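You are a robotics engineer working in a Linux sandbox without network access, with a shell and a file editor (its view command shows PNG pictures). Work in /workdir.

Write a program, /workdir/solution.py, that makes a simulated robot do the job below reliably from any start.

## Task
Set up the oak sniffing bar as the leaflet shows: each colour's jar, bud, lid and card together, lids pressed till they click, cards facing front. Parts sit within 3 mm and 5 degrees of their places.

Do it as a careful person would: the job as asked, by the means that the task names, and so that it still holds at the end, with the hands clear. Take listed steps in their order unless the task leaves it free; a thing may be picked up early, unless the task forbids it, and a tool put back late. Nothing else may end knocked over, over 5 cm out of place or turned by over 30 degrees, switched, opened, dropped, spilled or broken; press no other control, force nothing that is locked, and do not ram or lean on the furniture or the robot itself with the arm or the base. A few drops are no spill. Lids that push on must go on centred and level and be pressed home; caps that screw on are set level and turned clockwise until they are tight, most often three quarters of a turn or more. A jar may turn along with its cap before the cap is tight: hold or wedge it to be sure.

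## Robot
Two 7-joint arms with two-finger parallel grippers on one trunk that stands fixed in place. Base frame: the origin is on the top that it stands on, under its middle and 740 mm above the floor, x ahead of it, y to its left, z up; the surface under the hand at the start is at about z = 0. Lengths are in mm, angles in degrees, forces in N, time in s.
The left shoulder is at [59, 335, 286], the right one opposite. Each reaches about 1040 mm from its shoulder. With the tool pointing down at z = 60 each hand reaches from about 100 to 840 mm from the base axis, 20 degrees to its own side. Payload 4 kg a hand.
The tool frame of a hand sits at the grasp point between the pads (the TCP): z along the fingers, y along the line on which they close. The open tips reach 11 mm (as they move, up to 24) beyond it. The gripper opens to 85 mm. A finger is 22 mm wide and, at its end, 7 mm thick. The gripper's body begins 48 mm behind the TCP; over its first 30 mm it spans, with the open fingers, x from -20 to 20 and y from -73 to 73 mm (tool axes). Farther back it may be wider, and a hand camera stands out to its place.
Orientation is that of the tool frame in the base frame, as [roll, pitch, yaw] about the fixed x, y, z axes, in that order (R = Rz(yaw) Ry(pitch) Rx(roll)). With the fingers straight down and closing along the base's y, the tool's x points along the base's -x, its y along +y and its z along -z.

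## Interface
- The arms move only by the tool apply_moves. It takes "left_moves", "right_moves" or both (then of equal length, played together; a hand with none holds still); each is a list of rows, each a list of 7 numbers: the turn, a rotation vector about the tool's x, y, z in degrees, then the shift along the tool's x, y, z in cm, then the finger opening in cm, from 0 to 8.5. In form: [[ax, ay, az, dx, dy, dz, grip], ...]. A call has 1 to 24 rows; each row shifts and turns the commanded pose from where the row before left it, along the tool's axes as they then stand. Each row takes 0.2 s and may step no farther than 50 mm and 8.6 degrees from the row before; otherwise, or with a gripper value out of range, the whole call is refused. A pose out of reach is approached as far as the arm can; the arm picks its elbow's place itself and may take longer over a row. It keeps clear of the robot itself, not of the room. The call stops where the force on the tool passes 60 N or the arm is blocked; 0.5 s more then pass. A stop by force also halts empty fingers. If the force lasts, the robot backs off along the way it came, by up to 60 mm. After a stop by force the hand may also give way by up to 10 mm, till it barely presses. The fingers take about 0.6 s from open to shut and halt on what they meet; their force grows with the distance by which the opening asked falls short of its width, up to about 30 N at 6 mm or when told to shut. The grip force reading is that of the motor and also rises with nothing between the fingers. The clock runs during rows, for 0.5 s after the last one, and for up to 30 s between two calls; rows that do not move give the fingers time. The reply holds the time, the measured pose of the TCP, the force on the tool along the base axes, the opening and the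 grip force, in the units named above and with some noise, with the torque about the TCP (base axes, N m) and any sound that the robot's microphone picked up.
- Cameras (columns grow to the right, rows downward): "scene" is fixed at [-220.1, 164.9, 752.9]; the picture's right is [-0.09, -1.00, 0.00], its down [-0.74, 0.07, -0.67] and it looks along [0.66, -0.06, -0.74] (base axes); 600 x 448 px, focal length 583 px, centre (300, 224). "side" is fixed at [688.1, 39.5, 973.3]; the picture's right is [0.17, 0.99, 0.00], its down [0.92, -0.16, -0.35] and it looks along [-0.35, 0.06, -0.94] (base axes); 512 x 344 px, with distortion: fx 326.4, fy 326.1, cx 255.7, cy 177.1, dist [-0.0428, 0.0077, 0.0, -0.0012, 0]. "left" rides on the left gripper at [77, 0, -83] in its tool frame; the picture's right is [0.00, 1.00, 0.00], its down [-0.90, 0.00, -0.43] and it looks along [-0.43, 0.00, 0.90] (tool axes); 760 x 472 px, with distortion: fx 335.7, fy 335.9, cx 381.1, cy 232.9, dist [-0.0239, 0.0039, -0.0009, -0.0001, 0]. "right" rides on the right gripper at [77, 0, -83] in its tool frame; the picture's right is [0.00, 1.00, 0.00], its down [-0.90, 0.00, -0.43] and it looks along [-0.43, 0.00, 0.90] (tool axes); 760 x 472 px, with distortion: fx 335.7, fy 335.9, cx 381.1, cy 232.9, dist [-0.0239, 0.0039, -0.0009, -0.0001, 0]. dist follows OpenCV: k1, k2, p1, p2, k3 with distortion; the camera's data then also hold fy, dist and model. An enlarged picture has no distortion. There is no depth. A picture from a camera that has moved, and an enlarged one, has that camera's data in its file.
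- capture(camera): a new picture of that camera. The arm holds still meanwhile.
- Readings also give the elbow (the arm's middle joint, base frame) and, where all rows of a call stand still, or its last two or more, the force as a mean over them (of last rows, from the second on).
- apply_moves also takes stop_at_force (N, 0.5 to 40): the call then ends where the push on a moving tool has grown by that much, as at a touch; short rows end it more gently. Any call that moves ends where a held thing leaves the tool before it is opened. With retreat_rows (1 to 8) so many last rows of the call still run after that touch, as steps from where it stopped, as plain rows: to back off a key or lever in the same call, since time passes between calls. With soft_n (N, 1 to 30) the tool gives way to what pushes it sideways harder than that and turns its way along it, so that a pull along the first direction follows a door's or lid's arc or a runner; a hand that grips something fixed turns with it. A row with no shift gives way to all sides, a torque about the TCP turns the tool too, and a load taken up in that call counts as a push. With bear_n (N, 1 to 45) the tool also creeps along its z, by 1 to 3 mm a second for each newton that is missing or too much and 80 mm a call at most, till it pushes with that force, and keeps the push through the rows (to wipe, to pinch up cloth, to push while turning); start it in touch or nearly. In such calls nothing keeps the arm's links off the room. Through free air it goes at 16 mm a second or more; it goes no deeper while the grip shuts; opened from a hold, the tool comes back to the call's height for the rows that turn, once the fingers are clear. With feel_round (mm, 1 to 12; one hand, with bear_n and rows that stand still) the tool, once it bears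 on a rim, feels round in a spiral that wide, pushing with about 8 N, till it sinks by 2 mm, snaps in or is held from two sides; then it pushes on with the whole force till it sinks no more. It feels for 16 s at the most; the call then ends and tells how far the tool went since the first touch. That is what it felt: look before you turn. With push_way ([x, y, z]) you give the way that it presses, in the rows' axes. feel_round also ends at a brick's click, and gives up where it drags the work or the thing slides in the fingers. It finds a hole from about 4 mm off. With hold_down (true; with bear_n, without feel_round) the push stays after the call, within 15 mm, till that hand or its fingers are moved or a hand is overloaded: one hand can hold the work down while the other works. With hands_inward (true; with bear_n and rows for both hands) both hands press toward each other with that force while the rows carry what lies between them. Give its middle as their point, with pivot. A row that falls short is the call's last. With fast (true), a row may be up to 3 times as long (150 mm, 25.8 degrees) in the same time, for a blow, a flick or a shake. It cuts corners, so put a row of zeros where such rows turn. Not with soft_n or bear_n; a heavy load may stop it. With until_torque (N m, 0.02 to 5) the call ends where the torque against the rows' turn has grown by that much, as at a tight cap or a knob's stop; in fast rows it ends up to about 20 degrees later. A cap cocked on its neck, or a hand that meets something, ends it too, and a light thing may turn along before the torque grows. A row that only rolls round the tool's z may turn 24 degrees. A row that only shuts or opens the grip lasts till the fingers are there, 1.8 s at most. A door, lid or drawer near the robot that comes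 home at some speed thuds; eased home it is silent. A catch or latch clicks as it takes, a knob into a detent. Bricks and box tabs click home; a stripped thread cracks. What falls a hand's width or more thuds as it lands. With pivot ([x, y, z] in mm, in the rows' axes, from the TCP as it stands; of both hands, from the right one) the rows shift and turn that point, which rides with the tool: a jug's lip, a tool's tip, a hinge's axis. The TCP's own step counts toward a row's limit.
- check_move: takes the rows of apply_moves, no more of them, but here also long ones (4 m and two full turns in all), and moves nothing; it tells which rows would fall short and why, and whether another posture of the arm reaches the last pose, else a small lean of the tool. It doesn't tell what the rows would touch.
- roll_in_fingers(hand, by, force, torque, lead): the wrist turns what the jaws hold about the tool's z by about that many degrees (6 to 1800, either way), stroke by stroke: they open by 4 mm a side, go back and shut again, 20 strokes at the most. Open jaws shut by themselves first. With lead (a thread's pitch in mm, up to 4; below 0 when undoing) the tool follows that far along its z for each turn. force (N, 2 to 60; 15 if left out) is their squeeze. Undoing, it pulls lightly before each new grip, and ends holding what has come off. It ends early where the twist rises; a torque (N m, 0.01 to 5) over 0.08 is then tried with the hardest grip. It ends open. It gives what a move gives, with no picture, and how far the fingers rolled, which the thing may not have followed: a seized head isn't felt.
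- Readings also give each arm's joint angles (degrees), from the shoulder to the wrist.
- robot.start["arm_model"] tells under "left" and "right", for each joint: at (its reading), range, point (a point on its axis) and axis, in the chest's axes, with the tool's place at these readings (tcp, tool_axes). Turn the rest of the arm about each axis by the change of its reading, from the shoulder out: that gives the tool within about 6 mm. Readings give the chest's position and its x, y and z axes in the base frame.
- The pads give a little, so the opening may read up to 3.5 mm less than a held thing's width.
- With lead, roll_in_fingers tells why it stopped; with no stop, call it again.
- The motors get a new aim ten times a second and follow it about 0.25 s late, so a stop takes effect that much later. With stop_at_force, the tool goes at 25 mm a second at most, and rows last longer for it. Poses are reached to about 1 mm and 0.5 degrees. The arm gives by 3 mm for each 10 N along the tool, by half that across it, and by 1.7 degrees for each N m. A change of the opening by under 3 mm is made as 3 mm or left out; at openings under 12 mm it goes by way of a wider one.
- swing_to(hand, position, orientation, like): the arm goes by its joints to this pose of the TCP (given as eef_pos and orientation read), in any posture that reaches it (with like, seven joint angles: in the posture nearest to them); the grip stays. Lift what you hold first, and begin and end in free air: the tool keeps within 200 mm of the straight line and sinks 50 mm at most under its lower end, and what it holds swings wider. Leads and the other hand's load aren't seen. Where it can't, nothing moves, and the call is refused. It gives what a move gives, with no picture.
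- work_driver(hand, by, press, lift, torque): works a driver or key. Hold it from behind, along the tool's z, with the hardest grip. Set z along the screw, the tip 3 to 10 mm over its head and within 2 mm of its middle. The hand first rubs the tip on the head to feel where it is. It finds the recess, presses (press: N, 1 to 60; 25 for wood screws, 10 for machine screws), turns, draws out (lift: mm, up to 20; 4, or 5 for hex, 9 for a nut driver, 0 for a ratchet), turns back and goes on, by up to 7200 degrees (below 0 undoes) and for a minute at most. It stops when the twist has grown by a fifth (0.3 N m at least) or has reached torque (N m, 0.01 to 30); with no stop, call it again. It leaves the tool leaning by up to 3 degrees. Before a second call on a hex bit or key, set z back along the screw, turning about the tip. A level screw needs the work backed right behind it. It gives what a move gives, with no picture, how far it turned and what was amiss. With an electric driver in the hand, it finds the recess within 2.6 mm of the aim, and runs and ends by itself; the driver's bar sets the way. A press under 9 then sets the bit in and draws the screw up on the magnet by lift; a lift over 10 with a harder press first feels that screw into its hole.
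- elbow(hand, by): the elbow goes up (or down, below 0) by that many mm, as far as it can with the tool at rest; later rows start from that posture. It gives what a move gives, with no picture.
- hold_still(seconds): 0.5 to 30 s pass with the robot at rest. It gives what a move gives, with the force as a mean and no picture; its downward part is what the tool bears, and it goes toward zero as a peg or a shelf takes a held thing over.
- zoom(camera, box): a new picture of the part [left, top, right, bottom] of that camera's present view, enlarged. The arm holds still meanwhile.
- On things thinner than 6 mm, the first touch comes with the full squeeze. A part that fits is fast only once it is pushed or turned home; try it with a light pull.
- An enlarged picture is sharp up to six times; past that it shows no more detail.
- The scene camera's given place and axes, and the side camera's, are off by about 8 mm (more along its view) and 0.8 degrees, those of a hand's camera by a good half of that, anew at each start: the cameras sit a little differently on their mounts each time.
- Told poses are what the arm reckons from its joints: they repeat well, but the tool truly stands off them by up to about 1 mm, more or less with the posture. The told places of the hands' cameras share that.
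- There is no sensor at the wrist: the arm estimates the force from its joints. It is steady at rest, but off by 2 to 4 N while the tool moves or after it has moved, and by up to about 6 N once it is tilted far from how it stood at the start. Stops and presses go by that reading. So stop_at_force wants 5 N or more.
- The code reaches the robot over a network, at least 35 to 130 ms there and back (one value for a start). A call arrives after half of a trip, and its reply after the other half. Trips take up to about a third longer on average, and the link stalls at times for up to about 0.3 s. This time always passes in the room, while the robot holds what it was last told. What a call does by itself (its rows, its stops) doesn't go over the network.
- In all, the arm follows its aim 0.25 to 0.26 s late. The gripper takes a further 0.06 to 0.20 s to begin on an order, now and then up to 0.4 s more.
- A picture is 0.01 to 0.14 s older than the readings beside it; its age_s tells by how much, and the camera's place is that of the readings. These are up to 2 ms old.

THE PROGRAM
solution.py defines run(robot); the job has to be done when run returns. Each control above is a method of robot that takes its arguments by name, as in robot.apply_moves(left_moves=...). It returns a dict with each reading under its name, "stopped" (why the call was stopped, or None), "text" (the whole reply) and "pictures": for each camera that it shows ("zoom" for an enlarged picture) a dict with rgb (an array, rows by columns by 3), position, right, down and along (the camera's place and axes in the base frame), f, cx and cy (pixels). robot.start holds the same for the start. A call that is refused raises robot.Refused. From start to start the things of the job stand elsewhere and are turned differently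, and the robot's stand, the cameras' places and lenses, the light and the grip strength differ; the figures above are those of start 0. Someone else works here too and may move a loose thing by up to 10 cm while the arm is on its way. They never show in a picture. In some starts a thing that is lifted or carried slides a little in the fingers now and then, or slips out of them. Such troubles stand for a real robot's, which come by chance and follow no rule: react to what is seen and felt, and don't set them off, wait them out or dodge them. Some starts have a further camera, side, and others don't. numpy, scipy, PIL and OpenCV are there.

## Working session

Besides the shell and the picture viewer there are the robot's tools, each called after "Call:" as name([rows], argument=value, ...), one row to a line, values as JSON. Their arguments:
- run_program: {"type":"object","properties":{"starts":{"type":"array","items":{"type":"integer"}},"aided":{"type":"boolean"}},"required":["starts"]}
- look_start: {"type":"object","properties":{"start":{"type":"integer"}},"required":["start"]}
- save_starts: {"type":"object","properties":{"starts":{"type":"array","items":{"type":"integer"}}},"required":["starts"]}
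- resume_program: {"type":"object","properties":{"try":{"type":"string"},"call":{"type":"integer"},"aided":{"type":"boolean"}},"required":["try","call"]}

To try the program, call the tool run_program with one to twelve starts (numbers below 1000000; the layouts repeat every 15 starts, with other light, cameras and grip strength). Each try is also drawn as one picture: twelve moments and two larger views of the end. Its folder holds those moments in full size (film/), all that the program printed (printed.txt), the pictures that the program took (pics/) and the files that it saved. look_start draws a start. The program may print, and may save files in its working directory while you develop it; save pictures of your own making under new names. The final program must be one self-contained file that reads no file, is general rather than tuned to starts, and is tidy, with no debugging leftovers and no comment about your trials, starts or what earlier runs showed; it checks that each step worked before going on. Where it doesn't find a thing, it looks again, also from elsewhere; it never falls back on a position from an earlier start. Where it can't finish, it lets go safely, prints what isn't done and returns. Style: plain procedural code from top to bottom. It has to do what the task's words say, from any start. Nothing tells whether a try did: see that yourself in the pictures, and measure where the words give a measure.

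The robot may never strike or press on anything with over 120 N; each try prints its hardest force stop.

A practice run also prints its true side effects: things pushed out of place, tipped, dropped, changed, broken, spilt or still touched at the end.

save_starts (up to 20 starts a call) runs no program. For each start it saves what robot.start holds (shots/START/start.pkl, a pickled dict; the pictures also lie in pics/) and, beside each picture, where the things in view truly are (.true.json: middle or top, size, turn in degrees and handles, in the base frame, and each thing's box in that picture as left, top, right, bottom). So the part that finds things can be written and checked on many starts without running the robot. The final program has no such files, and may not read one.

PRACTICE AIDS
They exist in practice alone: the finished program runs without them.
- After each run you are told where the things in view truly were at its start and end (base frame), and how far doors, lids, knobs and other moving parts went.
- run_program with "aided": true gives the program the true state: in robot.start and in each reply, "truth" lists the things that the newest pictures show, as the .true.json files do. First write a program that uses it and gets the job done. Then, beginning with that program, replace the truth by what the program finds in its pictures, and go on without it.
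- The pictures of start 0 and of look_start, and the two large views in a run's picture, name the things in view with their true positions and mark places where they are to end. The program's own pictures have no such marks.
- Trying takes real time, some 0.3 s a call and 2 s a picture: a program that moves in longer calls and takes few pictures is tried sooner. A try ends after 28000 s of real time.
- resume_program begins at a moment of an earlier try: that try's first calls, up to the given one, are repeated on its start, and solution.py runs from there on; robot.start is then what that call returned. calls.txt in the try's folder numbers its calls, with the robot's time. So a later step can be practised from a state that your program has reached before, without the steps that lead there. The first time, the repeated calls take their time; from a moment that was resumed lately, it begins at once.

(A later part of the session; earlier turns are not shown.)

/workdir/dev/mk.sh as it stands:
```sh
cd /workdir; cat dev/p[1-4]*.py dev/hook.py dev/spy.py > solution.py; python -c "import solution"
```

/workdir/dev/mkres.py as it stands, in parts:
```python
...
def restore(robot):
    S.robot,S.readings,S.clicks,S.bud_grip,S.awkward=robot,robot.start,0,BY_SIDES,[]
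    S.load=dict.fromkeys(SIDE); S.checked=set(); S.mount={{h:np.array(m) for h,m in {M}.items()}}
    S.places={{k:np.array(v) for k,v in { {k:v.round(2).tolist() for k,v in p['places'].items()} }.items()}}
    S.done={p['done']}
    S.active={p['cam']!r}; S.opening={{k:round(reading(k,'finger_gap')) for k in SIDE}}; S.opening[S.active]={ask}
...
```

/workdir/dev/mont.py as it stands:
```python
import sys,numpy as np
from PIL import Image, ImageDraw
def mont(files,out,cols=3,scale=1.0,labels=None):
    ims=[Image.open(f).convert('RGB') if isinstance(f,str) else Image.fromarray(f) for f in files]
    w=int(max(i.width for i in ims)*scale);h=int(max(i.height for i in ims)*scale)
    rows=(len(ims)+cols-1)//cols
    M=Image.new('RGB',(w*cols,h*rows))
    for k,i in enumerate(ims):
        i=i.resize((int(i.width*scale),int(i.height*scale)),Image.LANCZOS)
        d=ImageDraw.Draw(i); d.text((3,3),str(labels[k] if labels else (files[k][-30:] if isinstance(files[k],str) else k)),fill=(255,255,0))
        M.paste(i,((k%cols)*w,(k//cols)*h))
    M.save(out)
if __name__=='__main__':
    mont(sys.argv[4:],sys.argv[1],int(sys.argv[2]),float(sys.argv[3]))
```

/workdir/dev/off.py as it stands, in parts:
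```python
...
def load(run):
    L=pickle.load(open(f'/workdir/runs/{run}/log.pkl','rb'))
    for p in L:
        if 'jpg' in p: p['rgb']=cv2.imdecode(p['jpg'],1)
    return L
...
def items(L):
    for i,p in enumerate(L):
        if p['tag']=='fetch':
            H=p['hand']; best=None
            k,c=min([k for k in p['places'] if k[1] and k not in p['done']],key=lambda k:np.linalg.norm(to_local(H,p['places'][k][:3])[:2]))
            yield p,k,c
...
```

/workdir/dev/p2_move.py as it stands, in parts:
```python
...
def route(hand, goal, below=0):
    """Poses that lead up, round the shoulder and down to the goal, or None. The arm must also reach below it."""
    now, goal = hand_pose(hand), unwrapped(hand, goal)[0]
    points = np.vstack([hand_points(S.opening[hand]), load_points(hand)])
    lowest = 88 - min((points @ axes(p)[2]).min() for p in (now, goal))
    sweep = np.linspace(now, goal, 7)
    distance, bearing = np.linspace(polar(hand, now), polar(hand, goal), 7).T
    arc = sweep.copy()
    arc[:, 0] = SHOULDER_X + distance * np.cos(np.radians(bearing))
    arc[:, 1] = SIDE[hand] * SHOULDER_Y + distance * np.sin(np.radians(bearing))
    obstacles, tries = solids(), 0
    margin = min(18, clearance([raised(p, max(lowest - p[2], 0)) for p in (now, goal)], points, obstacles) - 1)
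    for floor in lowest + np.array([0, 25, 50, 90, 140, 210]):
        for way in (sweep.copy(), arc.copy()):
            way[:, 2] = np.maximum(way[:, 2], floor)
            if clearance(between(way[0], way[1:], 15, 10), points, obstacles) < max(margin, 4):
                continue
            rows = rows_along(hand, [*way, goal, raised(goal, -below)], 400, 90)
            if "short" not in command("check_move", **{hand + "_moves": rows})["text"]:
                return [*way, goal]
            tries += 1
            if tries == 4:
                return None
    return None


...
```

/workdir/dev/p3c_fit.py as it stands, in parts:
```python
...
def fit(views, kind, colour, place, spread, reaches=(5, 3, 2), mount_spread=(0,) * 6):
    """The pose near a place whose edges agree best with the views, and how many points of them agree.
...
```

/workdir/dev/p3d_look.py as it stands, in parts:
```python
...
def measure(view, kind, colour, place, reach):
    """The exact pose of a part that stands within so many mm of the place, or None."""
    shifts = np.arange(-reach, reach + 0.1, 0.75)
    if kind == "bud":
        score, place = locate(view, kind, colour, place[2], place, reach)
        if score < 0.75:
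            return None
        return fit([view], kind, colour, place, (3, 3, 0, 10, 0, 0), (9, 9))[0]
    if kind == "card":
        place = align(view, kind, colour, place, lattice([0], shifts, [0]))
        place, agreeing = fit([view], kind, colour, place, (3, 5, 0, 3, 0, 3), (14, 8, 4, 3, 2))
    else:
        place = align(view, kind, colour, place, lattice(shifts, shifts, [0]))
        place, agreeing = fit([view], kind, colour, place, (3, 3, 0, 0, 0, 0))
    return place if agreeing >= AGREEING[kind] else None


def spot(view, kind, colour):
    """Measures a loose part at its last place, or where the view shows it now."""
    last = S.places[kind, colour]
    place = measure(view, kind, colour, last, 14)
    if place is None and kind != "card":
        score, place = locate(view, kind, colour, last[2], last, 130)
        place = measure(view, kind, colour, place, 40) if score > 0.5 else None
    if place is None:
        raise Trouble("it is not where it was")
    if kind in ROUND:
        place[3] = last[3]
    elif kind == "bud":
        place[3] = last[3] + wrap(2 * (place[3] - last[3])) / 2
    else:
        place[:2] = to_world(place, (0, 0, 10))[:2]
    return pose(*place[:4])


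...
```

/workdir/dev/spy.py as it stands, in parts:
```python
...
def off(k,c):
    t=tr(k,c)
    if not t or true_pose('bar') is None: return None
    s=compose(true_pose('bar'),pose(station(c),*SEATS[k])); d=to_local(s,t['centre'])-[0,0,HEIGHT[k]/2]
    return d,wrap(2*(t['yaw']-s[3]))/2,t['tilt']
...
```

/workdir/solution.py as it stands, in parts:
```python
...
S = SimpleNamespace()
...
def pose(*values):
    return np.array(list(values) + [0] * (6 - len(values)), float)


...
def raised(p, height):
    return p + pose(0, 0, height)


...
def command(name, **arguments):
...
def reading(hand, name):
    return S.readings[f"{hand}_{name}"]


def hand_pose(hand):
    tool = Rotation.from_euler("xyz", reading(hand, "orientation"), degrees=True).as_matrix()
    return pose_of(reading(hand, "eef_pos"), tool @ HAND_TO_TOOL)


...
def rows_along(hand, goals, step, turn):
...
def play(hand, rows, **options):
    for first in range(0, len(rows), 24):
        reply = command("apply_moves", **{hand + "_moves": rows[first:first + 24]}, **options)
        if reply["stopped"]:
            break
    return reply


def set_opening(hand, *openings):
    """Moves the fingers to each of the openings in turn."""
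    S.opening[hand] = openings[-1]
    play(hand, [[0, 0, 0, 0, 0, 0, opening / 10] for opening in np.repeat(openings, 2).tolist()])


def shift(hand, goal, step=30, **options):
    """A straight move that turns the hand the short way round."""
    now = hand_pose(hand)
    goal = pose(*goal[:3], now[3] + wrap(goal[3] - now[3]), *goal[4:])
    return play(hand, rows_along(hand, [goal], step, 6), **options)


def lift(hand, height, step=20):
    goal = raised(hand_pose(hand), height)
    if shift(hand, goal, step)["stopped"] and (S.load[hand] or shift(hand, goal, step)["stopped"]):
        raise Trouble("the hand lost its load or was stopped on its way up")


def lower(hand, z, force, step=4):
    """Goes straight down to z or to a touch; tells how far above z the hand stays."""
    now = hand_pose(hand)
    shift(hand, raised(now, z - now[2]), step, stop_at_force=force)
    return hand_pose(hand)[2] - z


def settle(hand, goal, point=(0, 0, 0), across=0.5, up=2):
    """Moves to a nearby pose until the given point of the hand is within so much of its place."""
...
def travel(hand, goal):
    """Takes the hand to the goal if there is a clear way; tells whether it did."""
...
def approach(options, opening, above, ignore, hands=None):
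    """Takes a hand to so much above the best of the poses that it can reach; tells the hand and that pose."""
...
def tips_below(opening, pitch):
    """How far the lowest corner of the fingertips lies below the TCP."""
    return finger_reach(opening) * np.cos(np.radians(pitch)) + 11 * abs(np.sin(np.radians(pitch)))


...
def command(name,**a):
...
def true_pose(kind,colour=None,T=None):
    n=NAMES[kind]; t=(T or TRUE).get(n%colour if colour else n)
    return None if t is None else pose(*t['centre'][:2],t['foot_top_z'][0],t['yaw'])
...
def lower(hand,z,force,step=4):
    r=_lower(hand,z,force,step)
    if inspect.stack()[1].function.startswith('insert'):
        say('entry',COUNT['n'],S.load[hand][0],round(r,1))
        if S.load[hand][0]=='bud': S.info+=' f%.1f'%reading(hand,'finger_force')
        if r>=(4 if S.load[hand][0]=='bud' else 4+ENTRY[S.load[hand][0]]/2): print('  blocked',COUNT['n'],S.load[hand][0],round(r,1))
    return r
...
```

```bash
cd /workdir; sed -n '428,482p;505,522p' runs/075_start50/trace.txt | cut -c1-290 | sed 's/ F\[[^]]*\]//; s/ gap .* ask [0-9.]*//' | cut -c1-230
```

```text
428 approach<carry<put<set_up r [  85.9  202.4   62.3 -135.2   -0.1   -0. ] q[-78, -48, -150, 85, -27, 53, -19]   right hand would fall short: row 1 (row 1: the arm would meet the other arm; short by 20.0 mm and 0.0 degrees; anoth
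429 approach<carry<put<set_up r [  85.9  202.4   62.3 -135.2   -0.1   -0. ] q[-78, -48, -150, 85, -27, 53, -19]   right hand would fall short: row 1 (row 1: the arm would meet the other arm; short by 20.0 mm and 0.0 degrees; anoth
430 approach<carry<put<set_up r [  85.9  202.4   62.3 -135.2   -0.1   -0. ] q[-78, -48, -150, 85, -27, 53, -19]   right hand would fall short: row 1 (row 1: the arm would meet the other arm; short by 45.0 mm and 0.0 degrees; anoth
431 approach<carry<put<set_up r [  85.9  202.4   62.3 -135.2   -0.1   -0. ] q[-78, -48, -150, 85, -27, 53, -19]   right hand would fall short: row 1 (row 1: the arm would meet the other arm; short by 45.0 mm and 0.0 degrees; anoth
432 approach<carry<put<set_up r [  85.9  202.4   62.3 -135.2   -0.1   -0. ] q[-78, -48, -150, 85, -27, 53, -19]   right hand would fall short: row 1 (row 1: the arm would meet the other arm; short by 20.0 mm and 0.0 degrees; anoth
433 approach<carry<put<set_up r [  85.9  202.4   62.3 -135.2   -0.1   -0. ] q[-78, -48, -150, 85, -27, 53, -19]   right hand would fall short: row 1 (row 1: the arm would meet the other arm; short by 20.0 mm and 0.0 degrees; anoth
434 approach<carry<put<set_up r [  85.9  202.4   62.3 -135.2   -0.1   -0. ] q[-78, -48, -150, 85, -27, 53, -19]   right hand would fall short: row 1 (row 1: the arm would meet the other arm; short by 45.0 mm and 0.0 degrees; anoth
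435 approach<carry<put<set_up r [  85.9  202.4   62.3 -135.2   -0.1   -0. ] q[-78, -48, -150, 85, -27, 53, -19]   right hand would fall short: row 1 (row 1: the arm would meet the other arm; short by 45.0 mm and 0.0 degrees; anoth
436 approach<carry<put<set_up r [  85.9  202.4   62.3 -135.2   -0.1   -0. ] q[-78, -48, -150, 85, -27, 53, -19]   right hand would fall short: row 1 (row 1: the arm would meet the other arm; short by 20.0 mm and 0.0 degrees; anoth
437 approach<carry<put<set_up r [  85.9  202.4   62.3 -135.2   -0.1   -0. ] q[-78, -48, -150, 85, -27, 53, -19]   right hand would fall short: row 1 (row 1: the arm would meet the other arm; short by 20.0 mm and 0.0 degrees; anoth
438 approach<carry<put<set_up r [  85.9  202.4   62.3 -135.2   -0.1   -0. ] q[-78, -48, -150, 85, -27, 53, -19]   right hand would fall short: row 1 (row 1: the arm would meet the other arm; short by 45.0 mm and 0.0 degrees; anoth
439 approach<carry<put<set_up r [  85.9  202.4   62.3 -135.2   -0.1   -0. ] q[-78, -48, -150, 85, -27, 53, -19]   right hand would fall short: row 1 (row 1: the arm would meet the other arm; short by 45.0 mm and 0.0 degrees; anoth
440 approach<carry<put<set_up r [  85.9  202.4   62.3 -135.2   -0.1   -0. ] q[-78, -48, -150, 85, -27, 53, -19]   right hand would fall short: row 1 (row 1: the arm would meet the other arm; short by 20.0 mm and 0.0 degrees; anoth
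441 approach<carry<put<set_up r [  85.9  202.4   62.3 -135.2   -0.1   -0. ] q[-78, -48, -150, 85, -27, 53, -19]   right hand would fall short: row 1 (row 1: the arm would meet the other arm; short by 20.0 mm and 0.0 degrees; anoth
442 approach<carry<put<set_up r [  85.9  202.4   62.3 -135.2   -0.1   -0. ] q[-78, -48, -150, 85, -27, 53, -19]   right hand would fall short: row 1 (row 1: the arm would meet the other arm; short by 45.0 mm and 0.0 degrees; anoth
443 approach<carry<put<set_up r [  85.9  202.4   62.3 -135.2   -0.1   -0. ] q[-78, -48, -150, 85, -27, 53, -19]   right hand would fall short: row 1 (row 1: the arm would meet the other arm; short by 45.0 mm and 0.0 degrees; anoth
444 approach<carry<put<set_up r [  85.9  202.4   62.3 -135.2   -0.1   -0. ] q[-78, -48, -150, 85, -27, 53, -19]   right hand would fall short: row 1 (row 1: the arm would meet the other arm; short by 20.0 mm and 0.0 degrees; anoth
445 approach<carry<put<set_up r [  85.9  202.4   62.3 -135.2   -0.1   -0. ] q[-78, -48, -150, 85, -27, 53, -19]   right hand would fall short: row 1 (row 1: the arm would meet the other arm; short by 20.0 mm and 0.0 degrees; anoth
446 approach<carry<put<set_up r [  85.9  202.4   62.3 -135.2   -0.1   -0. ] q[-78, -48, -150, 85, -27, 53, -19]   right hand would fall short: row 1 (row 1: the arm would meet the other arm; short by 45.0 mm and 0.0 degrees; anoth
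447 approach<carry<put<set_up r [  85.9  202.4   62.3 -135.2   -0.1   -0. ] q[-78, -48, -150, 85, -27, 53, -19]   right hand would fall short: row 1 (row 1: the arm would meet the other arm; short by 45.0 mm and 0.0 degrees; anoth
448 approach<carry<put<set_up r [  85.9  202.4   62.3 -135.2   -0.1   -0. ] q[-78, -48, -150, 85, -27, 53, -19]   right hand would fall short: row 1 (row 1: the arm would meet the other arm; short by 20.0 mm and 0.0 degrees; anoth
449 approach<carry<put<set_up r [  85.9  202.4   62.3 -135.2   -0.1   -0. ] q[-78, -48, -150, 85, -27, 53, -19]   right hand would fall short: row 1 (row 1: the arm would meet the other arm; short by 20.0 mm and 0.0 degrees; anoth
450 approach<carry<put<set_up r [  85.9  202.4   62.3 -135.2   -0.1   -0. ] q[-78, -48, -150, 85, -27, 53, -19]   right hand would fall short: row 1 (row 1: the arm would meet the other arm; short by 45.0 mm and 0.0 degrees; anoth
451 approach<carry<put<set_up r [  85.9  202.4   62.3 -135.2   -0.1   -0. ] q[-78, -48, -150, 85, -27, 53, -19]   right hand would fall short: row 1 (row 1: the arm would meet the other arm; short by 45.0 mm and 0.0 degrees; anoth
452 shift<lift<unwind<unwind r [  86.3  202.5  117.6 -135.3    0.1   -0.1] q[-78, -43, -149, 83, -23, 59, -21]   
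453 approach<free_hand<attempt<run r [  86.3  202.5  117.6 -135.3    0.1   -0.1] q[-78, -43, -149, 83, -23, 59, -21]   every row is in reach
454 follow<approach<free_hand<attempt r [  86.9  202.3   62.6 -135.3   -0.1    0.1] q[-79, -48, -152, 85, -26, 52, -19]   
455 shift<settle<free_hand<attempt r [  86.4  203.2   47.7 -135.3   -0.1   -0. ] q[-79, -49, -152, 86, -27, 51, -19]   
456 shift<lower<lower<free_hand r [  85.9  203.7   22.4 -135.2   -0.1   -0. ] q[-79, -51, -152, 86, -28, 48, -17]   
457 set_opening<free_hand<attempt<run r [  86.2  203.5   22.4 -135.3   -0.1    0. ] q[-79, -51, -152, 86, -28, 48, -17]   
458 shift<lift<free_hand<attempt r [  85.9  203.3   82.  -135.3    0.     0. ] q[-78, -46, -150, 84, -25, 55, -20]   
459 approach<look_down<find_again<set_up r [  85.9  203.3   82.  -135.3    0.     0. ] q[-78, -46, -150, 84, -25, 55, -20]   right hand would fall short: row 1, 2, 3, 4, 5, 6, 7, 8, 9 (row 1: the arm would meet the other arm; shor
460 approach<look_down<find_again<set_up r [  85.9  203.3   82.  -135.3    0.     0. ] q[-78, -46, -150, 84, -25, 55, -20]   right hand would fall short: row 1, 2, 3, 4, 5, 6, 7, 8, 9 (row 1: the arm would meet the other arm; shor
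461 approach<look_down<find_again<set_up r [  85.9  203.3   82.  -135.3    0.     0. ] q[-78, -46, -150, 84, -25, 55, -20]   right hand would fall short: row 2, 3, 4, 5, 6, 7 (row 2: the arm would meet the other arm; short by 8.0 
462 approach<look_down<find_again<set_up r [  85.9  203.3   82.  -135.3    0.     0. ] q[-78, -46, -150, 84, -25, 55, -20]   right hand would fall short: row 2, 3, 4, 5, 6, 7 (row 2: the arm would meet the other arm; short by 8.0 
463 approach<look_down<find_again<set_up r [  85.9  203.3   82.  -135.3    0.     0. ] q[-78, -46, -150, 84, -25, 55, -20]   right hand would fall short: row 1, 3, 4, 5, 6, 7 (row 1: the arm would meet the other arm; short by 13.0
464 approach<look_down<find_again<set_up r [  85.9  203.3   82.  -135.3    0.     0. ] q[-78, -46, -150, 84, -25, 55, -20]   right hand would fall short: row 1, 3, 4, 5, 6, 7 (row 1: the arm would meet the other arm; short by 13.0
465 shift<lift<unwind<unwind r [  86.8  203.5  111.2 -135.3   -0.1    0. ] q[-78, -44, -149, 83, -24, 59, -20]   
466 unwind<approach<look_down<find_again r [ 400.  -330.7  429.6 -179.7    0.1    0.2] q[-7, 3, -8, 80, 0, 96, 0]   
467 approach<look_down<find_again<set_up r [ 400.  -330.7  429.6 -179.7    0.1    0.2] q[-7, 3, -8, 80, 0, 96, 0]   every row is in reach
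468 follow<approach<look_down<find_again r [100.6 183.9 268.6 -36.4   0.1  -0.3] q[60, 37, -47, 72, 26, 81, 38]   
469 follow<approach<look_down<find_again r [ 87.8 205.9 262.4 -30.3  -0.1   0.1] q[64, 40, -47, 68, 28, 82, 42]   
470 look<look_down<find_again<set_up r [ 87.8 205.9 262.4 -30.3  -0.1   0.1] q[64, 40, -47, 68, 28, 82, 42]   
471 approach<look_down<find_again<set_up r [ 87.8 205.9 262.4 -30.3  -0.1   0.1] q[64, 40, -47, 68, 28, 82, 42]   every row is in reach
472 follow<approach<look_down<find_again r [297.7 -30.  308.3 164.7  -0.2  -0.2] q[41, 11, -11, 93, 2, 74, -69]   
473 follow<approach<look_down<find_again r [315.7 -51.1 148.4 150.   -0.1  -0.1] q[41, 21, -7, 112, 3, 45, -81]   
474 look<look_down<find_again<set_up r [315.7 -51.1 148.4 150.   -0.1  -0.1] q[41, 21, -7, 112, 3, 45, -81]   
475 approach<reach_for<fetch<fetch r [315.7 -51.1 148.4 150.   -0.1  -0.1] q[41, 21, -7, 112, 3, 45, -81]   right hand would fall short: row 8, 9 (row 8: the arm would meet the other arm; short by 72.0 mm and 0.0 degrees; another 
476 approach<reach_for<fetch<fetch r [315.7 -51.1 148.4 150.   -0.1  -0.1] q[41, 21, -7, 112, 3, 45, -81]   right hand would fall short: row 8, 9 (row 8: the arm would meet the other arm; short by 72.0 mm and 0.0 degrees; another 
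477 approach<reach_for<fetch<fetch r [315.7 -51.1 148.4 150.   -0.1  -0.1] q[41, 21, -7, 112, 3, 45, -81]   every row is in reach
478 follow<approach<reach_for<fetch r [  86.4  202.4  114.3 -135.3   -0.1   -0.1] q[71, 44, -26, 83, 21, 57, -58]   
479 look<reach_for<fetch<fetch r [  86.4  202.4  114.3 -135.3   -0.1   -0.1] q[71, 44, -26, 83, 21, 57, -58]   
480 shift<settle<reach_for<fetch r [  85.9  202.8   51.5 -135.3   -0.2   -0.1] q[73, 49, -23, 86, 23, 49, -60]   
481 look<reach_for<fetch<fetch r [  85.9  202.8   51.5 -135.3   -0.2   -0.1] q[73, 49, -23, 86, 23, 49, -60]   
482 shift<lower<lower<fetch r [  85.7  202.9   22.9 -135.3   -0.1   -0.1] q[74, 51, -22, 86, 24, 46, -61]   
505 approach<carry<put<set_up r [  86.5  203.    63.9 -134.8   -0.1   -0.1] q[72, 48, -25, 85, 23, 51, -60]   right hand would fall short: row 1 (row 1: the arm would meet the other arm; short by 24.0 mm and 0.0 degrees; another p
506 approach<carry<put<set_up r [  86.5  203.    63.9 -134.8   -0.1   -0.1] q[72, 48, -25, 85, 23, 51, -60]   right hand would fall short: row 1 (row 1: the arm would meet the other arm; short by 24.0 mm and 0.0 degrees; another p
507 approach<carry<put<set_up r [  86.5  203.    63.9 -134.8   -0.1   -0.1] q[72, 48, -25, 85, 23, 51, -60]   right hand would fall short: row 1 (row 1: the arm would meet the other arm; short by 49.0 mm and 0.0 degrees; another p
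508 approach<carry<put<set_up r [  86.5  203.    63.9 -134.8   -0.1   -0.1] q[72, 48, -25, 85, 23, 51, -60]   right hand would fall short: row 1 (row 1: the arm would meet the other arm; short by 49.0 mm and 0.0 degrees; another p
509 approach<carry<put<set_up r [  86.5  203.    63.9 -134.8   -0.1   -0.1] q[72, 48, -25, 85, 23, 51, -60]   right hand would fall short: row 1 (row 1: the arm would meet the other arm; short by 24.0 mm and 0.0 degrees; another p
510 approach<carry<put<set_up r [  86.5  203.    63.9 -134.8   -0.1   -0.1] q[72, 48, -25, 85, 23, 51, -60]   right hand would fall short: row 1 (row 1: the arm would meet the other arm; short by 24.0 mm and 0.0 degrees; another p
511 approach<carry<put<set_up r [  86.5  203.    63.9 -134.8   -0.1   -0.1] q[72, 48, -25, 85, 23, 51, -60]   right hand would fall short: row 1 (row 1: the arm would meet the other arm; short by 49.0 mm and 0.0 degrees; another p
512 approach<carry<put<set_up r [  86.5  203.    63.9 -134.8   -0.1   -0.1] q[72, 48, -25, 85, 23, 51, -60]   right hand would fall short: row 1 (row 1: the arm would meet the other arm; short by 49.0 mm and 0.0 degrees; another p
513 approach<carry<put<set_up r [  86.5  203.    63.9 -134.8   -0.1   -0.1] q[72, 48, -25, 85, 23, 51, -60]   right hand would fall short: row 1 (row 1: the arm would meet the other arm; short by 24.0 mm and 0.0 degrees; another p
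514 approach<carry<put<set_up r [  86.5  203.    63.9 -134.8   -0.1   -0.1] q[72, 48, -25, 85, 23, 51, -60]   right hand would fall short: row 1 (row 1: the arm would meet the other arm; short by 24.0 mm and 0.0 degrees; another p
515 approach<carry<put<set_up r [  86.5  203.    63.9 -134.8   -0.1   -0.1] q[72, 48, -25, 85, 23, 51, -60]   right hand would fall short: row 1 (row 1: the arm would meet the other arm; short by 49.0 mm and 0.0 degrees; another p
516 approach<carry<put<set_up r [  86.5  203.    63.9 -134.8   -0.1   -0.1] q[72, 48, -25, 85, 23, 51, -60]   right hand would fall short: row 1 (row 1: the arm would meet the other arm; short by 49.0 mm and 0.0 degrees; another p
517 shift<lift<unwind<unwind r [  86.1  203.2  112.7 -134.8   -0.1   -0.2] q[71, 44, -26, 83, 21, 57, -58]   
518 unwind<approach<carry<put r [ 400.1 -330.   430.6  179.8   -0.1   -0.1] q[-1, 3, -1, 79, 0, 96, 0]   
519 approach<carry<put<set_up r [ 400.1 -330.   430.6  179.8   -0.1   -0.1] q[-1, 3, -1, 79, 0, 96, 0]   every row is in reach
520 follow<approach<carry<put r [313.8 -51.2 133.2 169.8   0.1   0. ] q[33, 24, -18, 113, 11, 43, -68]   
521 look<aim<insert<put r [313.8 -51.2 133.2 169.8   0.1   0. ] q[33, 24, -18, 113, 11, 43, -68]   
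522 shift<settle<aim<insert r [315.5 -51.4  98.3 169.9   0.5  -0.5] q[35, 28, -16, 116, 13, 36, -70]   
```

```bash
cd /workdir; grep -H -E "TROUBLE.*(left the tool|slipped out|not seen in its jar)|heard" runs/*/printed.txt | cut -c1-150 | sed 's/runs\///; s/\/printed.txt//' | tail -70
```

```text
010_start7:     {'stopped': None, 'heard': 'snap'}
010_start7:     {'stopped': None, 'heard': 'snap'}
022_start1:  heard 286 snap
022_start1:TROUBLE lid green stopped in row 2 (right hand): the held thing left the tool; the commanded pose is now the measured one
022_start1:TROUBLE lid orange stopped in row 2 (right hand): the held thing left the tool; the commanded pose is now the measured one
022_start1:  heard 361 snap
022_start1:TROUBLE lid purple stopped in row 3 (right hand): the held thing left the tool; the commanded pose is now the measured one
022_start2:TROUBLE lid green stopped in row 2 (right hand): the held thing left the tool; the commanded pose is now the measured one
022_start2:  heard 339 snap
022_start2:  heard 368 snap
022_start2:TROUBLE lid purple stopped in row 3 (right hand): the held thing left the tool; the commanded pose is now the measured one
031_start3:TROUBLE 226 bud purple it has slipped out of the fingers
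057_start0:TROUBLE 222 set_up bud green it is not seen in its jar
057_start0:  heard 225 thud
057_start12:TROUBLE 291 set_up bud purple it is not seen in its jar
057_start12:  heard 294 thud
057_start7:TROUBLE 279 set_up bud purple it is not seen in its jar
057_start7:  heard 282 thud
062_start15:TROUBLE 600 set_up bud purple it is not seen in its jar
062_start15:TROUBLE 661 set_up bud purple it is not seen in its jar
062_start15:TROUBLE 722 set_up bud purple it is not seen in its jar
062_start15:TROUBLE 928 set_up bud orange it is not seen in its jar
062_start15:TROUBLE 1004 set_up bud orange it is not seen in its jar
062_start15:TROUBLE 1070 set_up bud purple it is not seen in its jar
062_start15:TROUBLE 1147 set_up bud purple it is not seen in its jar
065_start25:TROUBLE 406 set_up bud purple it is not seen in its jar
065_start27:TROUBLE 95 set_up jar green stopped in row 16 (left hand): the held thing left the tool; the commanded pose is now the me
075_start18:  heard 499 thud
075_start18:TROUBLE 499 set_up lid orange stopped in row 8 (right hand): the held thing left the tool; the commanded pose is now the 
075_start27:  heard 304 thud
075_start27:TROUBLE 304 set_up bud orange stopped in row 5 (right hand): the held thing left the tool; the commanded pose is now the 
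075_start51:TROUBLE 152 set_up jar purple stopped in row 8 (right hand): the held thing left the tool; the commanded pose is now the 
```

```bash
cd /workdir; f(){ sed -n "$2p" runs/$1/trace.txt | sed 's/ q\[[^]]*\]//' | cut -c1-170; echo; }; f 065_start27 91,97; f 075_start51 149,154; f 075_start18 495,501; f 075_start27 300,306; ls runs | awk -F_ '{print $1}' | uniq -c | tail -22 | tr '\n' ' '
```

```text
91 shift<lower<lower<fetch l [ 78.5 -86.1  46.   75.2  -0.4   0.1] gap 68.4/0.0 ask 68.0 F[-0.8, 1.1, -0.3]   
92 set_opening<fetch<fetch<set_up l [ 78.2 -86.5  46.2  75.2  -0.4   0.1] gap 49.7/31.9 ask 0.0 F[-0.9, 1.0, -0.2]   
93 shift<lift<fetch<fetch l [ 78.6 -85.8  85.8  75.2  -0.4   0.1] gap 49.7/32.2 ask 0.0 F[-1.1, 0.8, -2.1]   
94 approach<carry<put<set_up l [ 78.6 -85.8  85.8  75.2  -0.4   0.1] gap 49.7/32.2 ask 0.0 F[-1.1, 0.8, -2.1]   every row is in reach
95 follow<approach<carry<put l [279.3 -64.1 117.4 159.   -0.6   0.1] gap 38.9/0.0 ask 0.0 F[-0.5, -0.2, -0.6] stopped in row 16 (left hand): the held thing left the tool;
96 set_opening<free_hand<attempt<run l [279.3 -64.4 117.2 158.9  -0.6   0.1] gap 57.6/0.0 ask 56.9 F[-0.6, 0.0, -0.7]   
97 shift<lift<free_hand<attempt l [279.2 -63.6 177.9 158.9  -0.5   0.2] gap 57.6/0.1 ask 56.9 F[0.2, 0.4, -2.3]   

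149 set_opening<fetch<fetch<set_up r [  79.9 -121.3   45.9 -119.9  -10.     0. ] gap 50.0/27.4 ask 0.0 F[0.6, -1.6, 2.6]   
150 shift<lift<fetch<fetch r [  80.2 -121.    85.6 -119.9  -10.     0. ] gap 50.0/27.7 ask 0.0 F[-1.0, -0.6, 0.9]   
151 approach<carry<put<set_up r [  80.2 -121.    85.6 -119.9  -10.     0. ] gap 50.0/27.7 ask 0.0 F[-1.0, -0.6, 0.9]   every row is in reach
152 follow<approach<carry<put r [ 227.6 -132.5  134.2 -149.7  -10.1   -0.2] gap 0.0/22.3 ask 0.0 F[-1.0, -0.7, 0.9] stopped in row 8 (right hand): the held thing left the
153 set_opening<free_hand<attempt<run r [ 227.4 -132.5  134.2 -149.6  -10.    -0.1] gap 17.8/0.2 ask 18.0 F[-1.0, -0.8, 1.0]   
154 shift<lift<free_hand<attempt r [ 227.8 -133.   194.2 -149.6   -9.9   -0.1] gap 17.8/0.0 ask 18.0 F[-1.4, 0.6, -1.2]   

495 shift<lower<lower<fetch r [ 52.5 188.3  22.3  30.    0.1   0. ] gap 72.8/0.0 ask 72.0 F[-0.3, 0.8, -0.5]   
496 set_opening<fetch<fetch<set_up r [ 52.7 188.5  22.6  30.   -0.3   0.3] gap 55.8/33.5 ask 0.0 F[-0.4, 1.3, -1.8]   
497 shift<lift<fetch<fetch r [ 52.7 189.1  62.9  30.   -0.3   0.3] gap 55.8/33.9 ask 0.0 F[0.1, 1.5, -0.5]   
498 approach<carry<put<set_up r [ 52.7 189.1  62.9  30.   -0.3   0.3] gap 55.8/33.9 ask 0.0 F[0.1, 1.5, -0.5]   every row is in reach
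499 follow<approach<carry<put r [164.   76.4 137.4   1.1  -0.3   0. ] gap 0.0/25.9 ask 0.0 F[-0.4, 1.5, 0.7] stopped in row 8 (right hand): the held thing left the tool; 
500 set_opening<free_hand<attempt<run r [163.9  76.5 137.2   1.1  -0.3   0. ] gap 18.0/0.0 ask 18.0 F[-0.3, 1.8, 0.8]   
501 shift<lift<free_hand<attempt r [164.1  76.5 197.9   1.   -0.3   0. ] gap 18.0/0.0 ask 18.0 F[0.9, 1.0, -1.2]   

300 shift<keeps_hold<keeps_hold<pinch r [ 486.5 -322.6   40.8   26.8  -10.     0.4] gap 19.1/2.7 ask 20.5 F[1.2, 0.7, -1.8]   
301 keeps_hold<pinch<fetch<fetch r [ 486.4 -322.9   40.4   26.8  -10.     0.4] gap 19.1/2.5 ask 20.5 F[1.1, 0.8, -1.8]   
302 shift<lift<fetch<fetch r [ 486.  -322.5   79.7   26.8  -10.     0.4] gap 19.1/2.1 ask 20.5 F[1.7, -0.7, -1.4]   
303 approach<carry<put<set_up r [ 486.  -322.5   79.7   26.8  -10.     0.4] gap 19.1/2.1 ask 20.5 F[1.7, -0.7, -1.4]   every row is in reach
304 follow<approach<carry<put r [ 455.1 -275.2  120.3   12.2  -10.3    0.5] gap 21.2/0.0 ask 20.5 F[2.5, -0.3, -1.5] stopped in row 5 (right hand): the held thing left th
305 approach<free_hand<attempt<run r [ 455.1 -275.2  120.3   12.2  -10.3    0.5] gap 21.2/0.0 ask 20.5 F[2.5, -0.3, -1.5]   every row is in reach
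306 follow<approach<free_hand<attempt r [ 485.8 -323.4   75.9   26.8  -10.     0.5] gap 21.2/0.0 ask 20.5 F[4.2, -0.3, -1.0]   

      1 054       1 055       1 056       4 057       1 058       1 059       1 060       1 061       8 062       1 063       1 064       8 065       1 066       1 067       1 068       1 069       1 070       1 071       8 072       1 073       1 074       8 075 
```

```bash
cd /workdir; cat > dev/t13.py <<'EOF'
exec(open('dev/off.py').read())
for run,n,name in (('065_start27',95,'green sniffing jar'),('075_start51',152,'purple sniffing jar'),('075_start18',499,'orange lens lid'),('075_start27',304,'orange bud')):
    L=pickle.load(open(f'runs/{run}/log.pkl','rb'))
    print(run)
    for p in L:
        if n-6<p['n']<n+14: print('  ',p['n'],p['tag'],{k:v for k,v in p['truth'][name].items() if k in('centre','yaw','tilt','foot_top_z')})
print(L[-1]['truth'].keys())
for k in ('green name card','green sniffing jar','green lens lid','card holder','sample tray'): print(L[3]['truth'].get(k))
EOF
python3 dev/t13.py; cat dev/mkres.py dev/restore.py; cat dev/x8.py | head -40
```

```text
065_start27
   90 reach_for {'centre': [79.0, -85.0, 26.0], 'yaw': -8.0, 'tilt': 0, 'foot_top_z': [0.0, 52.0]}
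   100 look_down {'centre': [279.0, -64.0, 41.0], 'yaw': 76.0, 'tilt': 0, 'foot_top_z': [15.0, 67.0]}
   103 look_down {'centre': [279.0, -64.0, 41.0], 'yaw': 76.0, 'tilt': 0, 'foot_top_z': [15.0, 67.0]}
   106 reach_for {'centre': [279.0, -64.0, 41.0], 'yaw': 76.0, 'tilt': 0, 'foot_top_z': [15.0, 67.0]}
   108 reach_for {'centre': [279.0, -64.0, 41.0], 'yaw': 76.0, 'tilt': 0, 'foot_top_z': [15.0, 67.0]}
075_start51
   147 reach_for {'centre': [77.0, -125.0, 26.0], 'yaw': -6.0, 'tilt': 0, 'foot_top_z': [0.0, 52.0]}
   157 look_down {'centre': [164.0, -119.0, 26.0], 'yaw': -3.0, 'tilt': 0, 'foot_top_z': [0.0, 52.0]}
   160 look_down {'centre': [164.0, -119.0, 26.0], 'yaw': -3.0, 'tilt': 0, 'foot_top_z': [0.0, 52.0]}
   163 reach_for {'centre': [164.0, -119.0, 26.0], 'yaw': -3.0, 'tilt': 0, 'foot_top_z': [0.0, 52.0]}
075_start18
   504 look_down {'centre': [146.0, 100.0, 8.0], 'yaw': -67.0, 'tilt': 0, 'foot_top_z': [0.0, 16.0]}
   507 look_down {'centre': [146.0, 100.0, 8.0], 'yaw': -67.0, 'tilt': 0, 'foot_top_z': [0.0, 16.0]}
   510 reach_for {'centre': [146.0, 100.0, 8.0], 'yaw': -67.0, 'tilt': 0, 'foot_top_z': [0.0, 16.0]}
   512 reach_for {'centre': [146.0, 100.0, 8.0], 'yaw': -67.0, 'tilt': 0, 'foot_top_z': [0.0, 16.0]}
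075_start27
   313 look_down {'centre': [426.0, -279.0, 10.0], 'yaw': 149.0, 'tilt': 120, 'foot_top_z': [-5.0, 24.0]}
   316 look_down {'centre': [426.0, -279.0, 10.0], 'yaw': 149.0, 'tilt': 120, 'foot_top_z': [-5.0, 24.0]}
dict_keys(['oak jar bar', 'green sniffing jar', 'green bud', 'green name card', 'orange sniffing jar', 'orange bud', 'orange name card', 'purple sniffing jar', 'purple bud', 'purple name card', 'green lens lid', 'orange lens lid', 'purple lens lid', 'leaflet', 'sample tray', 'card holder', 'stock carton'])
{'name': 'green name card', 'centre': [594.0, -282.0, 63.0], 'size': [70.0, 3.0, 115.0], 'yaw': -48.0, 'tilt': 1, 'foot_top_z': [5.0, 120.0]}
{'name': 'green sniffing jar', 'centre': [79.0, -85.0, 26.0], 'size': [50.0, 50.0, 52.0], 'yaw': -8.0, 'tilt': 0, 'foot_top_z': [0.0, 52.0]}
{'name': 'green lens lid', 'centre': [265.0, 129.0, 8.0], 'size': [56.0, 56.0, 16.0], 'yaw': -40.0, 'tilt': 0, 'foot_top_z': [0.0, 16.0]}
{'name': 'card holder', 'centre': [594.0, -283.0, 13.0], 'size': [92.0, 100.0, 26.0], 'yaw': -48.0, 'tilt': 0, 'foot_top_z': [0.0, 26.0]}
{'name': 'sample tray', 'centre': [513.0, -363.0, 4.0], 'size': [160.0, 64.0, 8.0], 'yaw': -51.0, 'tilt': 0, 'foot_top_z': [0.0, 8.0]}
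import sys,pickle,numpy as np
run,call=sys.argv[1],int(sys.argv[2]); O=[p for p in pickle.load(open(f'/workdir/runs/{run}/log.pkl','rb')) if p['n']<=call]
M={h:[p['mount'] for p in O if p['cam']==h][-1].tolist() for h in('left','right')}; p=O[-1]
ask=[l for l in open(f'/workdir/runs/{run}/trace.txt') if l.startswith(f'{call} ')][0].split('ask ')[1].split()[0]
print(f'''
def restore(robot):
    S.robot,S.readings,S.clicks,S.bud_grip,S.awkward=robot,robot.start,0,BY_SIDES,[]
    S.load=dict.fromkeys(SIDE); S.checked=set(); S.mount={{h:np.array(m) for h,m in {M}.items()}}
    S.places={{k:np.array(v) for k,v in { {k:v.round(2).tolist() for k,v in p['places'].items()} }.items()}}
    S.done={p['done']}
    S.active={p['cam']!r}; S.opening={{k:round(reading(k,'finger_gap')) for k in SIDE}}; S.opening[S.active]={ask}
'''.replace('np.str_',''))
def restore(robot):
    S.robot,S.readings=robot,robot.start
    S.opening={h:round(reading(h,'finger_gap')) for h in SIDE}; S.load=dict.fromkeys(SIDE); S.places={}; S.done=set()
    S.active=min(SIDE,key=lambda h:abs(hand_pose(h)[1]-50))
    for cam in('scene',S.active): command('capture',camera=cam)
    know()
def _run(robot):
    restore(robot); colour=COL; out={}
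    hand,grip=approach(grasps("card",seat("card",colour)),30,45,[("card",colour)]); grasp=compose(inverse(grip),seat("card",colour))
    for rep in range(4):
      for back,lean,sink in VAR:
        grip=compose(seat("card",colour),inverse(grasp)); settle(hand,raised(grip,35)); lower(hand,grip[2],8); set_opening(hand,0)
        grip=raised(grip,hand_pose(hand)[2]-grip[2]); slot=seat("card",colour)
        leaning=compose(compose(slot,pose(0,back,0,0,0,-lean)),compose(inverse(slot),grip))
        shift(hand,raised(leaning,3),3); shift(hand,leaning,1.5); set_opening(hand,1.9); shift(hand,raised(leaning,-sink),1.5); set_opening(hand,30); lift(hand,40)
        shift(hand,compose(compose(seat("card",colour),pose(0,-18,40)),inverse(grasp))); v=look(hand); refit_bar(v)
        out.setdefault((back,lean,sink),[]).append('%.0f'%_su(v,colour))
    for k,v in out.items(): print(k,*v)
VAR=[(b,l,.6) for l in(1,.5,0) for b in(0,.4,.8)]+[(1.3,1,.6),(1.3,.5,.6),(-.5,0,.6)]
```

```bash
cd /workdir; mkdir -p dev/old4; cp dev/p[1-4]*.py dev/old4/; python3 - <<'EOF'
import re
def sub(f,a,b):
    s=open(f).read(); assert s.count(a)==1,(f,a,s.count(a)); open(f,'w').write(s.replace(a,b))
sub('dev/p3d_look.py','place, agreeing = fit([view], kind, colour, place, (3, 3, 0, 0, 0, 0))','place, agreeing = fit([view], kind, colour, place, (3, 3, 0.3, 0, 0, 0))')
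sub('dev/p3d_look.py','        place[3] = last[3]\n    elif','        place[2:4] = last[2:4]\n    elif')
sub('dev/p2_move.py','np.array([0, 25, 50, 90, 140, 210])','np.array([0, -28, 25, 50, 90, 140, 210])')
sub('dev/p2_move.py','if tries == 4:','if tries == 6:')
EOF
sed -n '553,562p' runs/075_start51/trace.txt | sed 's/ q\[[^]]*\]//' | cut -c1-150; python3 - <<'EOF'
import pickle
L=pickle.load(open('/workdir/runs/075_start51/log.pkl','rb'))
for k,t in [p for p in L if p['n']<558][-1]['truth'].items(): print(k,t['centre'],t['size'],t['yaw'])
EOF
```

```text
553 shift<settle<reach_for<fetch r [ 567.7 -270.7  159.9  -58.1    0.     0.1] gap 21.7/0.1 ask 22.0 F[0.0, -0.7, 0.3]   
554 shift<settle<reach_for<fetch r [ 567.1 -270.5  160.   -58.1    0.     0.1] gap 21.7/0.0 ask 22.0 F[0.3, -0.4, 0.5]   
555 look<reach_for<fetch<fetch r [ 567.1 -270.5  160.   -58.1    0.     0.1] gap 21.7/0.0 ask 22.0 F[0.3, -0.4, 0.5]   
556 shift<lower<lower<fetch r [ 566.8 -270.5  117.   -58.1    0.     0. ] gap 21.7/0.1 ask 22.0 F[1.1, -1.0, 2.4]   
557 set_opening<fetch<fetch<set_up r [ 566.9 -270.5  117.   -58.1    0.     0. ] gap 2.8/22.3 ask 0.0 F[1.2, -1.3, 2.5]   
558 shift<lift<fetch<fetch r [ 567.  -270.5  157.1  -58.1    0.     0. ] gap 2.8/22.9 ask 0.0 F[0.8, -0.9, 0.0]   
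559 approach<carry<put<set_up r [ 567.  -270.5  157.1  -58.1    0.     0. ] gap 2.8/22.9 ask 0.0 F[0.8, -0.9, 0.0]   every row is in reach
560 follow<approach<carry<put r [311.5  34.3 182.6 -50.    0.1  -0.1] gap 2.8/23.0 ask 0.0 F[1.1, -1.6, 0.9]   
561 look<aim<insert<put r [311.5  34.3 182.6 -50.    0.1  -0.1] gap 2.8/23.0 ask 0.0 F[1.1, -1.6, 0.9]   
562 shift<settle<aim<insert r [312.5  35.4 146.6 -50.    0.1  -0.1] gap 2.8/22.7 ask 0.0 F[0.4, -0.9, 0.7]   
oak jar bar [342.0, -66.0, 14.0] [300.0, 124.0, 27.0] -50.0
green sniffing jar [274.0, 3.0, 41.0] [50.0, 50.0, 52.0] 175.0
green bud [274.0, 1.0, 45.0] [34.0, 22.0, 19.0] -49.0
green name card [567.0, -270.0, 63.0] [70.0, 3.0, 115.0] -58.0
orange sniffing jar [336.0, -71.0, 41.0] [50.0, 50.0, 52.0] 115.0
orange bud [335.0, -69.0, 45.0] [34.0, 22.0, 19.0] 134.0
orange name card [599.0, -249.0, 63.0] [70.0, 3.0, 115.0] -58.0
purple sniffing jar [398.0, -144.0, 41.0] [50.0, 50.0, 52.0] 36.0
purple bud [398.0, -144.0, 45.0] [34.0, 22.0, 19.0] 130.0
purple name card [535.0, -290.0, 63.0] [70.0, 3.0, 115.0] -58.0
green lens lid [274.0, 3.0, 69.0] [56.0, 56.0, 16.0] -82.0
orange lens lid [336.0, -71.0, 69.0] [56.0, 56.0, 16.0] -74.0
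purple lens lid [398.0, -144.0, 69.0] [56.0, 56.0, 16.0] -79.0
leaflet [550.0, 85.0, 133.0] [420.0, 193.0, 265.0] -36.0
sample tray [387.0, -322.0, 4.0] [160.0, 64.0, 8.0] -42.0
card holder [566.0, -270.0, 13.0] [92.0, 100.0, 26.0] -58.0
stock carton [827.0, -544.0, 45.0] [130.0, 200.0, 90.0] -48.0
```

View /workdir/start0/pics/000_scene.png

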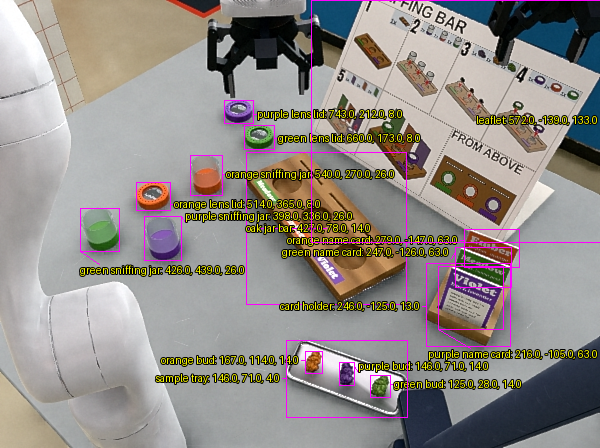

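```bash
cd /workdir; cat > dev/x9.py <<'EOF'
def show(tag):
    command('capture',camera='scene'); command('capture',camera=S.active)
    t=TRUE['green name card']; print(tag,t['centre'],t['size'],t['yaw'],t['tilt'],t['foot_top_z'],'gap',reading(S.active,'finger_gap'),reading(S.active,'finger_force'),hand_pose(S.active).round(1)); return t
def _run(robot):
    restore(robot); h=S.active; S.places.pop(('card','green'),None)
    now=hand_pose(h); goal=pose(250,-250,200,now[3])
    rows=rows_along(h,[raised(now,43),goal],40,8)
    for r in rows[-3:]: r[6]=3
    play(h,rows); S.opening[h]=30; command('hold_still',seconds=2)
    shift(h,raised(hand_pose(h),60)); t=show('dropped')
    c=np.array(t['centre']); S.opening[h]=84
    for yaw in (t['yaw']+90,):
        travel(h,pose(*c[:2],200,yaw)); show('above')
        travel(h,pose(*c[:2],80,yaw)); t=show('low')
        settle(h,pose(*t['centre'][:2],30,yaw))
        set_opening(h,76)
        print('left',lower(h,5,6,3)); show('down')
        g=hand_pose(h)[2]-tips_below(76,0); print('ground',g)
        settle(h,pose(*t['centre'][:2],g+0.5+tips_below(70,0),yaw),across=1,up=.3); show('set')
        set_opening(h,0); show('grip'); lift(h,60); show('up')
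        command('hold_still',seconds=5); show('held')
        lower(h,5,6,3); set_opening(h,84); lift(h,100); show('end')
EOF
sh dev/mk.sh; python3 dev/mkres.py 075_start51 558 >> solution.py; cat dev/x9.py >> solution.py; python3 - <<'EOF'
import glob,json,numpy as np
for d in sorted(glob.glob('/workdir/shots/*')):
    T={}
    for f in glob.glob(d+'/**/*.true.json',recursive=True):
        j=json.load(open(f)); 
        for t in (j if isinstance(j,list) else j.get('things',[])): T[t['name']]=t
    if 'stock carton' in T:
        c=np.array(T['stock carton']['centre']); print(d.split('/')[-1],c,min((round(np.linalg.norm((np.array(t['centre'])-c)[:2])),n) for n,t in T.items() if n!='stock carton'),end=' | ')
EOF
```

```text
(no output)
```

Call:
resume_program(try="075_start51", call=558, aided=true)

```text
start 51: the program ran to its end; ended at 742 s after 49 calls; force stops 0; side effects: none; picture: runs/076_start51/film.png
truly, at the start (base frame, mm): oak jar bar middle [342.0, -66.0, 14.0], turned -50.0 degrees; green sniffing jar middle [16.0, 133.0, 26.0], turned -60.0 degrees; green bud middle [423.0, -354.0, 14.0], turned 38.0 degrees; green name card middle [567.0, -270.0, 63.0], turned -58.0 degrees; orange sniffing jar middle [141.0, 97.0, 26.0], turned -78.0 degrees; orange bud middle [352.0, -290.0, 14.0], turned 52.0 degrees; orange name card middle [599.0, -249.0, 63.0], turned -58.0 degrees; purple sniffing jar middle [77.0, -125.0, 26.0], turned -6.0 degrees; purple bud middle [387.0, -322.0, 14.0], turned 66.0 degrees; purple name card middle [535.0, -290.0, 63.0], turned -58.0 degrees; green lens lid middle [303.0, 240.0, 8.0], turned -63.0 degrees; orange lens lid middle [213.0, 181.0, 8.0], turned -69.0 degrees; purple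 lens lid middle [182.0, 319.0, 8.0], turned -29.0 degrees; leaflet middle [550.0, 85.0, 133.0], turned -36.0 degrees; sample tray middle [387.0, -322.0, 4.0], turned -42.0 degrees; card holder middle [566.0, -270.0, 13.0], turned -58.0 degrees
truly, at the end (base frame, mm): oak jar bar middle [342.0, -66.0, 14.0], turned -50.0 degrees; green sniffing jar middle [274.0, 3.0, 41.0], turned 175.0 degrees; green bud middle [274.0, 1.0, 45.0], turned -49.0 degrees; green name card middle [246.0, -257.0, 2.0], turned -84.0 degrees; orange sniffing jar middle [336.0, -71.0, 41.0], turned 115.0 degrees; orange bud middle [335.0, -69.0, 45.0], turned 134.0 degrees; orange name card middle [524.0, -269.0, 63.0], turned -47.0 degrees; purple sniffing jar middle [398.0, -144.0, 41.0], turned 36.0 degrees; purple bud middle [398.0, -144.0, 45.0], turned 130.0 degrees; purple name card middle [469.0, -321.0, 63.0], turned -47.0 degrees; green lens lid middle [274.0, 3.0, 69.0], turned -82.0 degrees; orange lens lid middle [336.0, -71.0, 69.0], turned -74.0 degrees; purple lens lid middle [398.0, -144.0, 69.0], turned -79.0 degrees; sample tray middle [387.0, -322.0, 4.0], turned -42.0 degrees; card holder middle [498.0, -294.0, 13.0], turned -47.0 degrees; leaflet middle [550.0, 85.0, 133.0], turned -36.0 degrees
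dropped [246.0, -257.0, 2.0] [70.0, 3.0, 115.0] -84.0 90 [0.0, 3.0] gap 30.1 0.0 [ 249.7 -251.1  259.1  -58.1    0.1    0.1]
above [246.0, -257.0, 2.0] [70.0, 3.0, 115.0] -84.0 90 [0.0, 3.0] gap 84.3 0.1 [ 245.4 -257.5  200.6    5.9    0.2   -0.1]
low [246.0, -257.0, 2.0] [70.0, 3.0, 115.0] -84.0 90 [0.0, 3.0] gap 84.3 0.1 [ 245.4 -257.5  200.6    5.9    0.2   -0.1]
left 62.099999999999994
down [246.0, -257.0, 2.0] [70.0, 3.0, 115.0] -84.0 90 [0.0, 3.0] gap 76.3 0.2 [ 253.7 -254.9   67.1    5.9    1.6   -0.6]
ground 52.72796183401013
set [246.0, -257.0, 2.0] [70.0, 3.0, 115.0] -84.0 90 [0.0, 3.0] gap 76.3 0.0 [ 252.8 -254.    69.2    6.2    1.5   -0.4]
grip [246.0, -257.0, 2.0] [70.0, 3.0, 115.0] -84.0 90 [0.0, 3.0] gap 0.0 22.3 [ 253.1 -254.    69.1    6.2    1.5   -0.4]
up [246.0, -257.0, 2.0] [70.0, 3.0, 115.0] -84.0 90 [0.0, 3.0] gap 0.0 22.4 [ 253.4 -254.2  130.2    6.2    1.5   -0.3]
held [246.0, -257.0, 2.0] [70.0, 3.0, 115.0] -84.0 90 [0.0, 3.0] gap 0.0 22.9 [ 253.4 -254.   129.8    6.2    1.5   -0.4]
end [246.0, -257.0, 2.0] [70.0, 3.0, 115.0] -84.0 90 [0.0, 3.0] gap 84.0 0.1 [ 255.2 -254.2  158.4    6.3    1.9   -0.3]

49 741.7
```

```bash
cd /workdir; python3 - <<'EOF'
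exec(open('dev/off.py').read())
L=load('076_start51')
ims=[cv2.resize(p['rgb'],(640,420)) for p in L[:4]]
cv2.imwrite('dev/m1.png',np.vstack([np.hstack(ims[:2]),np.hstack(ims[2:])])[...,::-1])
EOF
grep -n "" runs/076_start51/calls.txt | tail -50 | head -8 | cut -c1-120
python3 - <<'EOF'
s=open('/workdir/dev/x9.py').read()
s=s.replace("""    for yaw in (t['yaw']+90,):
        travel(h,pose(*c[:2],200,yaw)); show('above')
        travel(h,pose(*c[:2],80,yaw)); t=show('low')
""","""    S.places['holder',None]=true_pose('holder')
    for k in('orange','purple'): S.places['card',k]=true_pose('card',k)
    if 1:
        h,g=approach([pose(*c[:2],16,t['yaw']+y) for y in(90,-90)],84,90,[]); yaw=g[3]; t=show('above')
""")
open('/workdir/dev/x9.py','w').write(s)
EOF
sh dev/mk.sh; python3 dev/mkres.py 075_start51 558 >> solution.py; cat dev/x9.py >> solution.py
```

```text
558:558 697.9 s apply_moves
559:559 700.7 s apply_moves
560:560 703.3 s hold_still
561:561 704.2 s apply_moves
562:562 704.3 s capture
563:563 704.4 s capture
564:564 704.5 s check_move
565:565 709.0 s apply_moves
```

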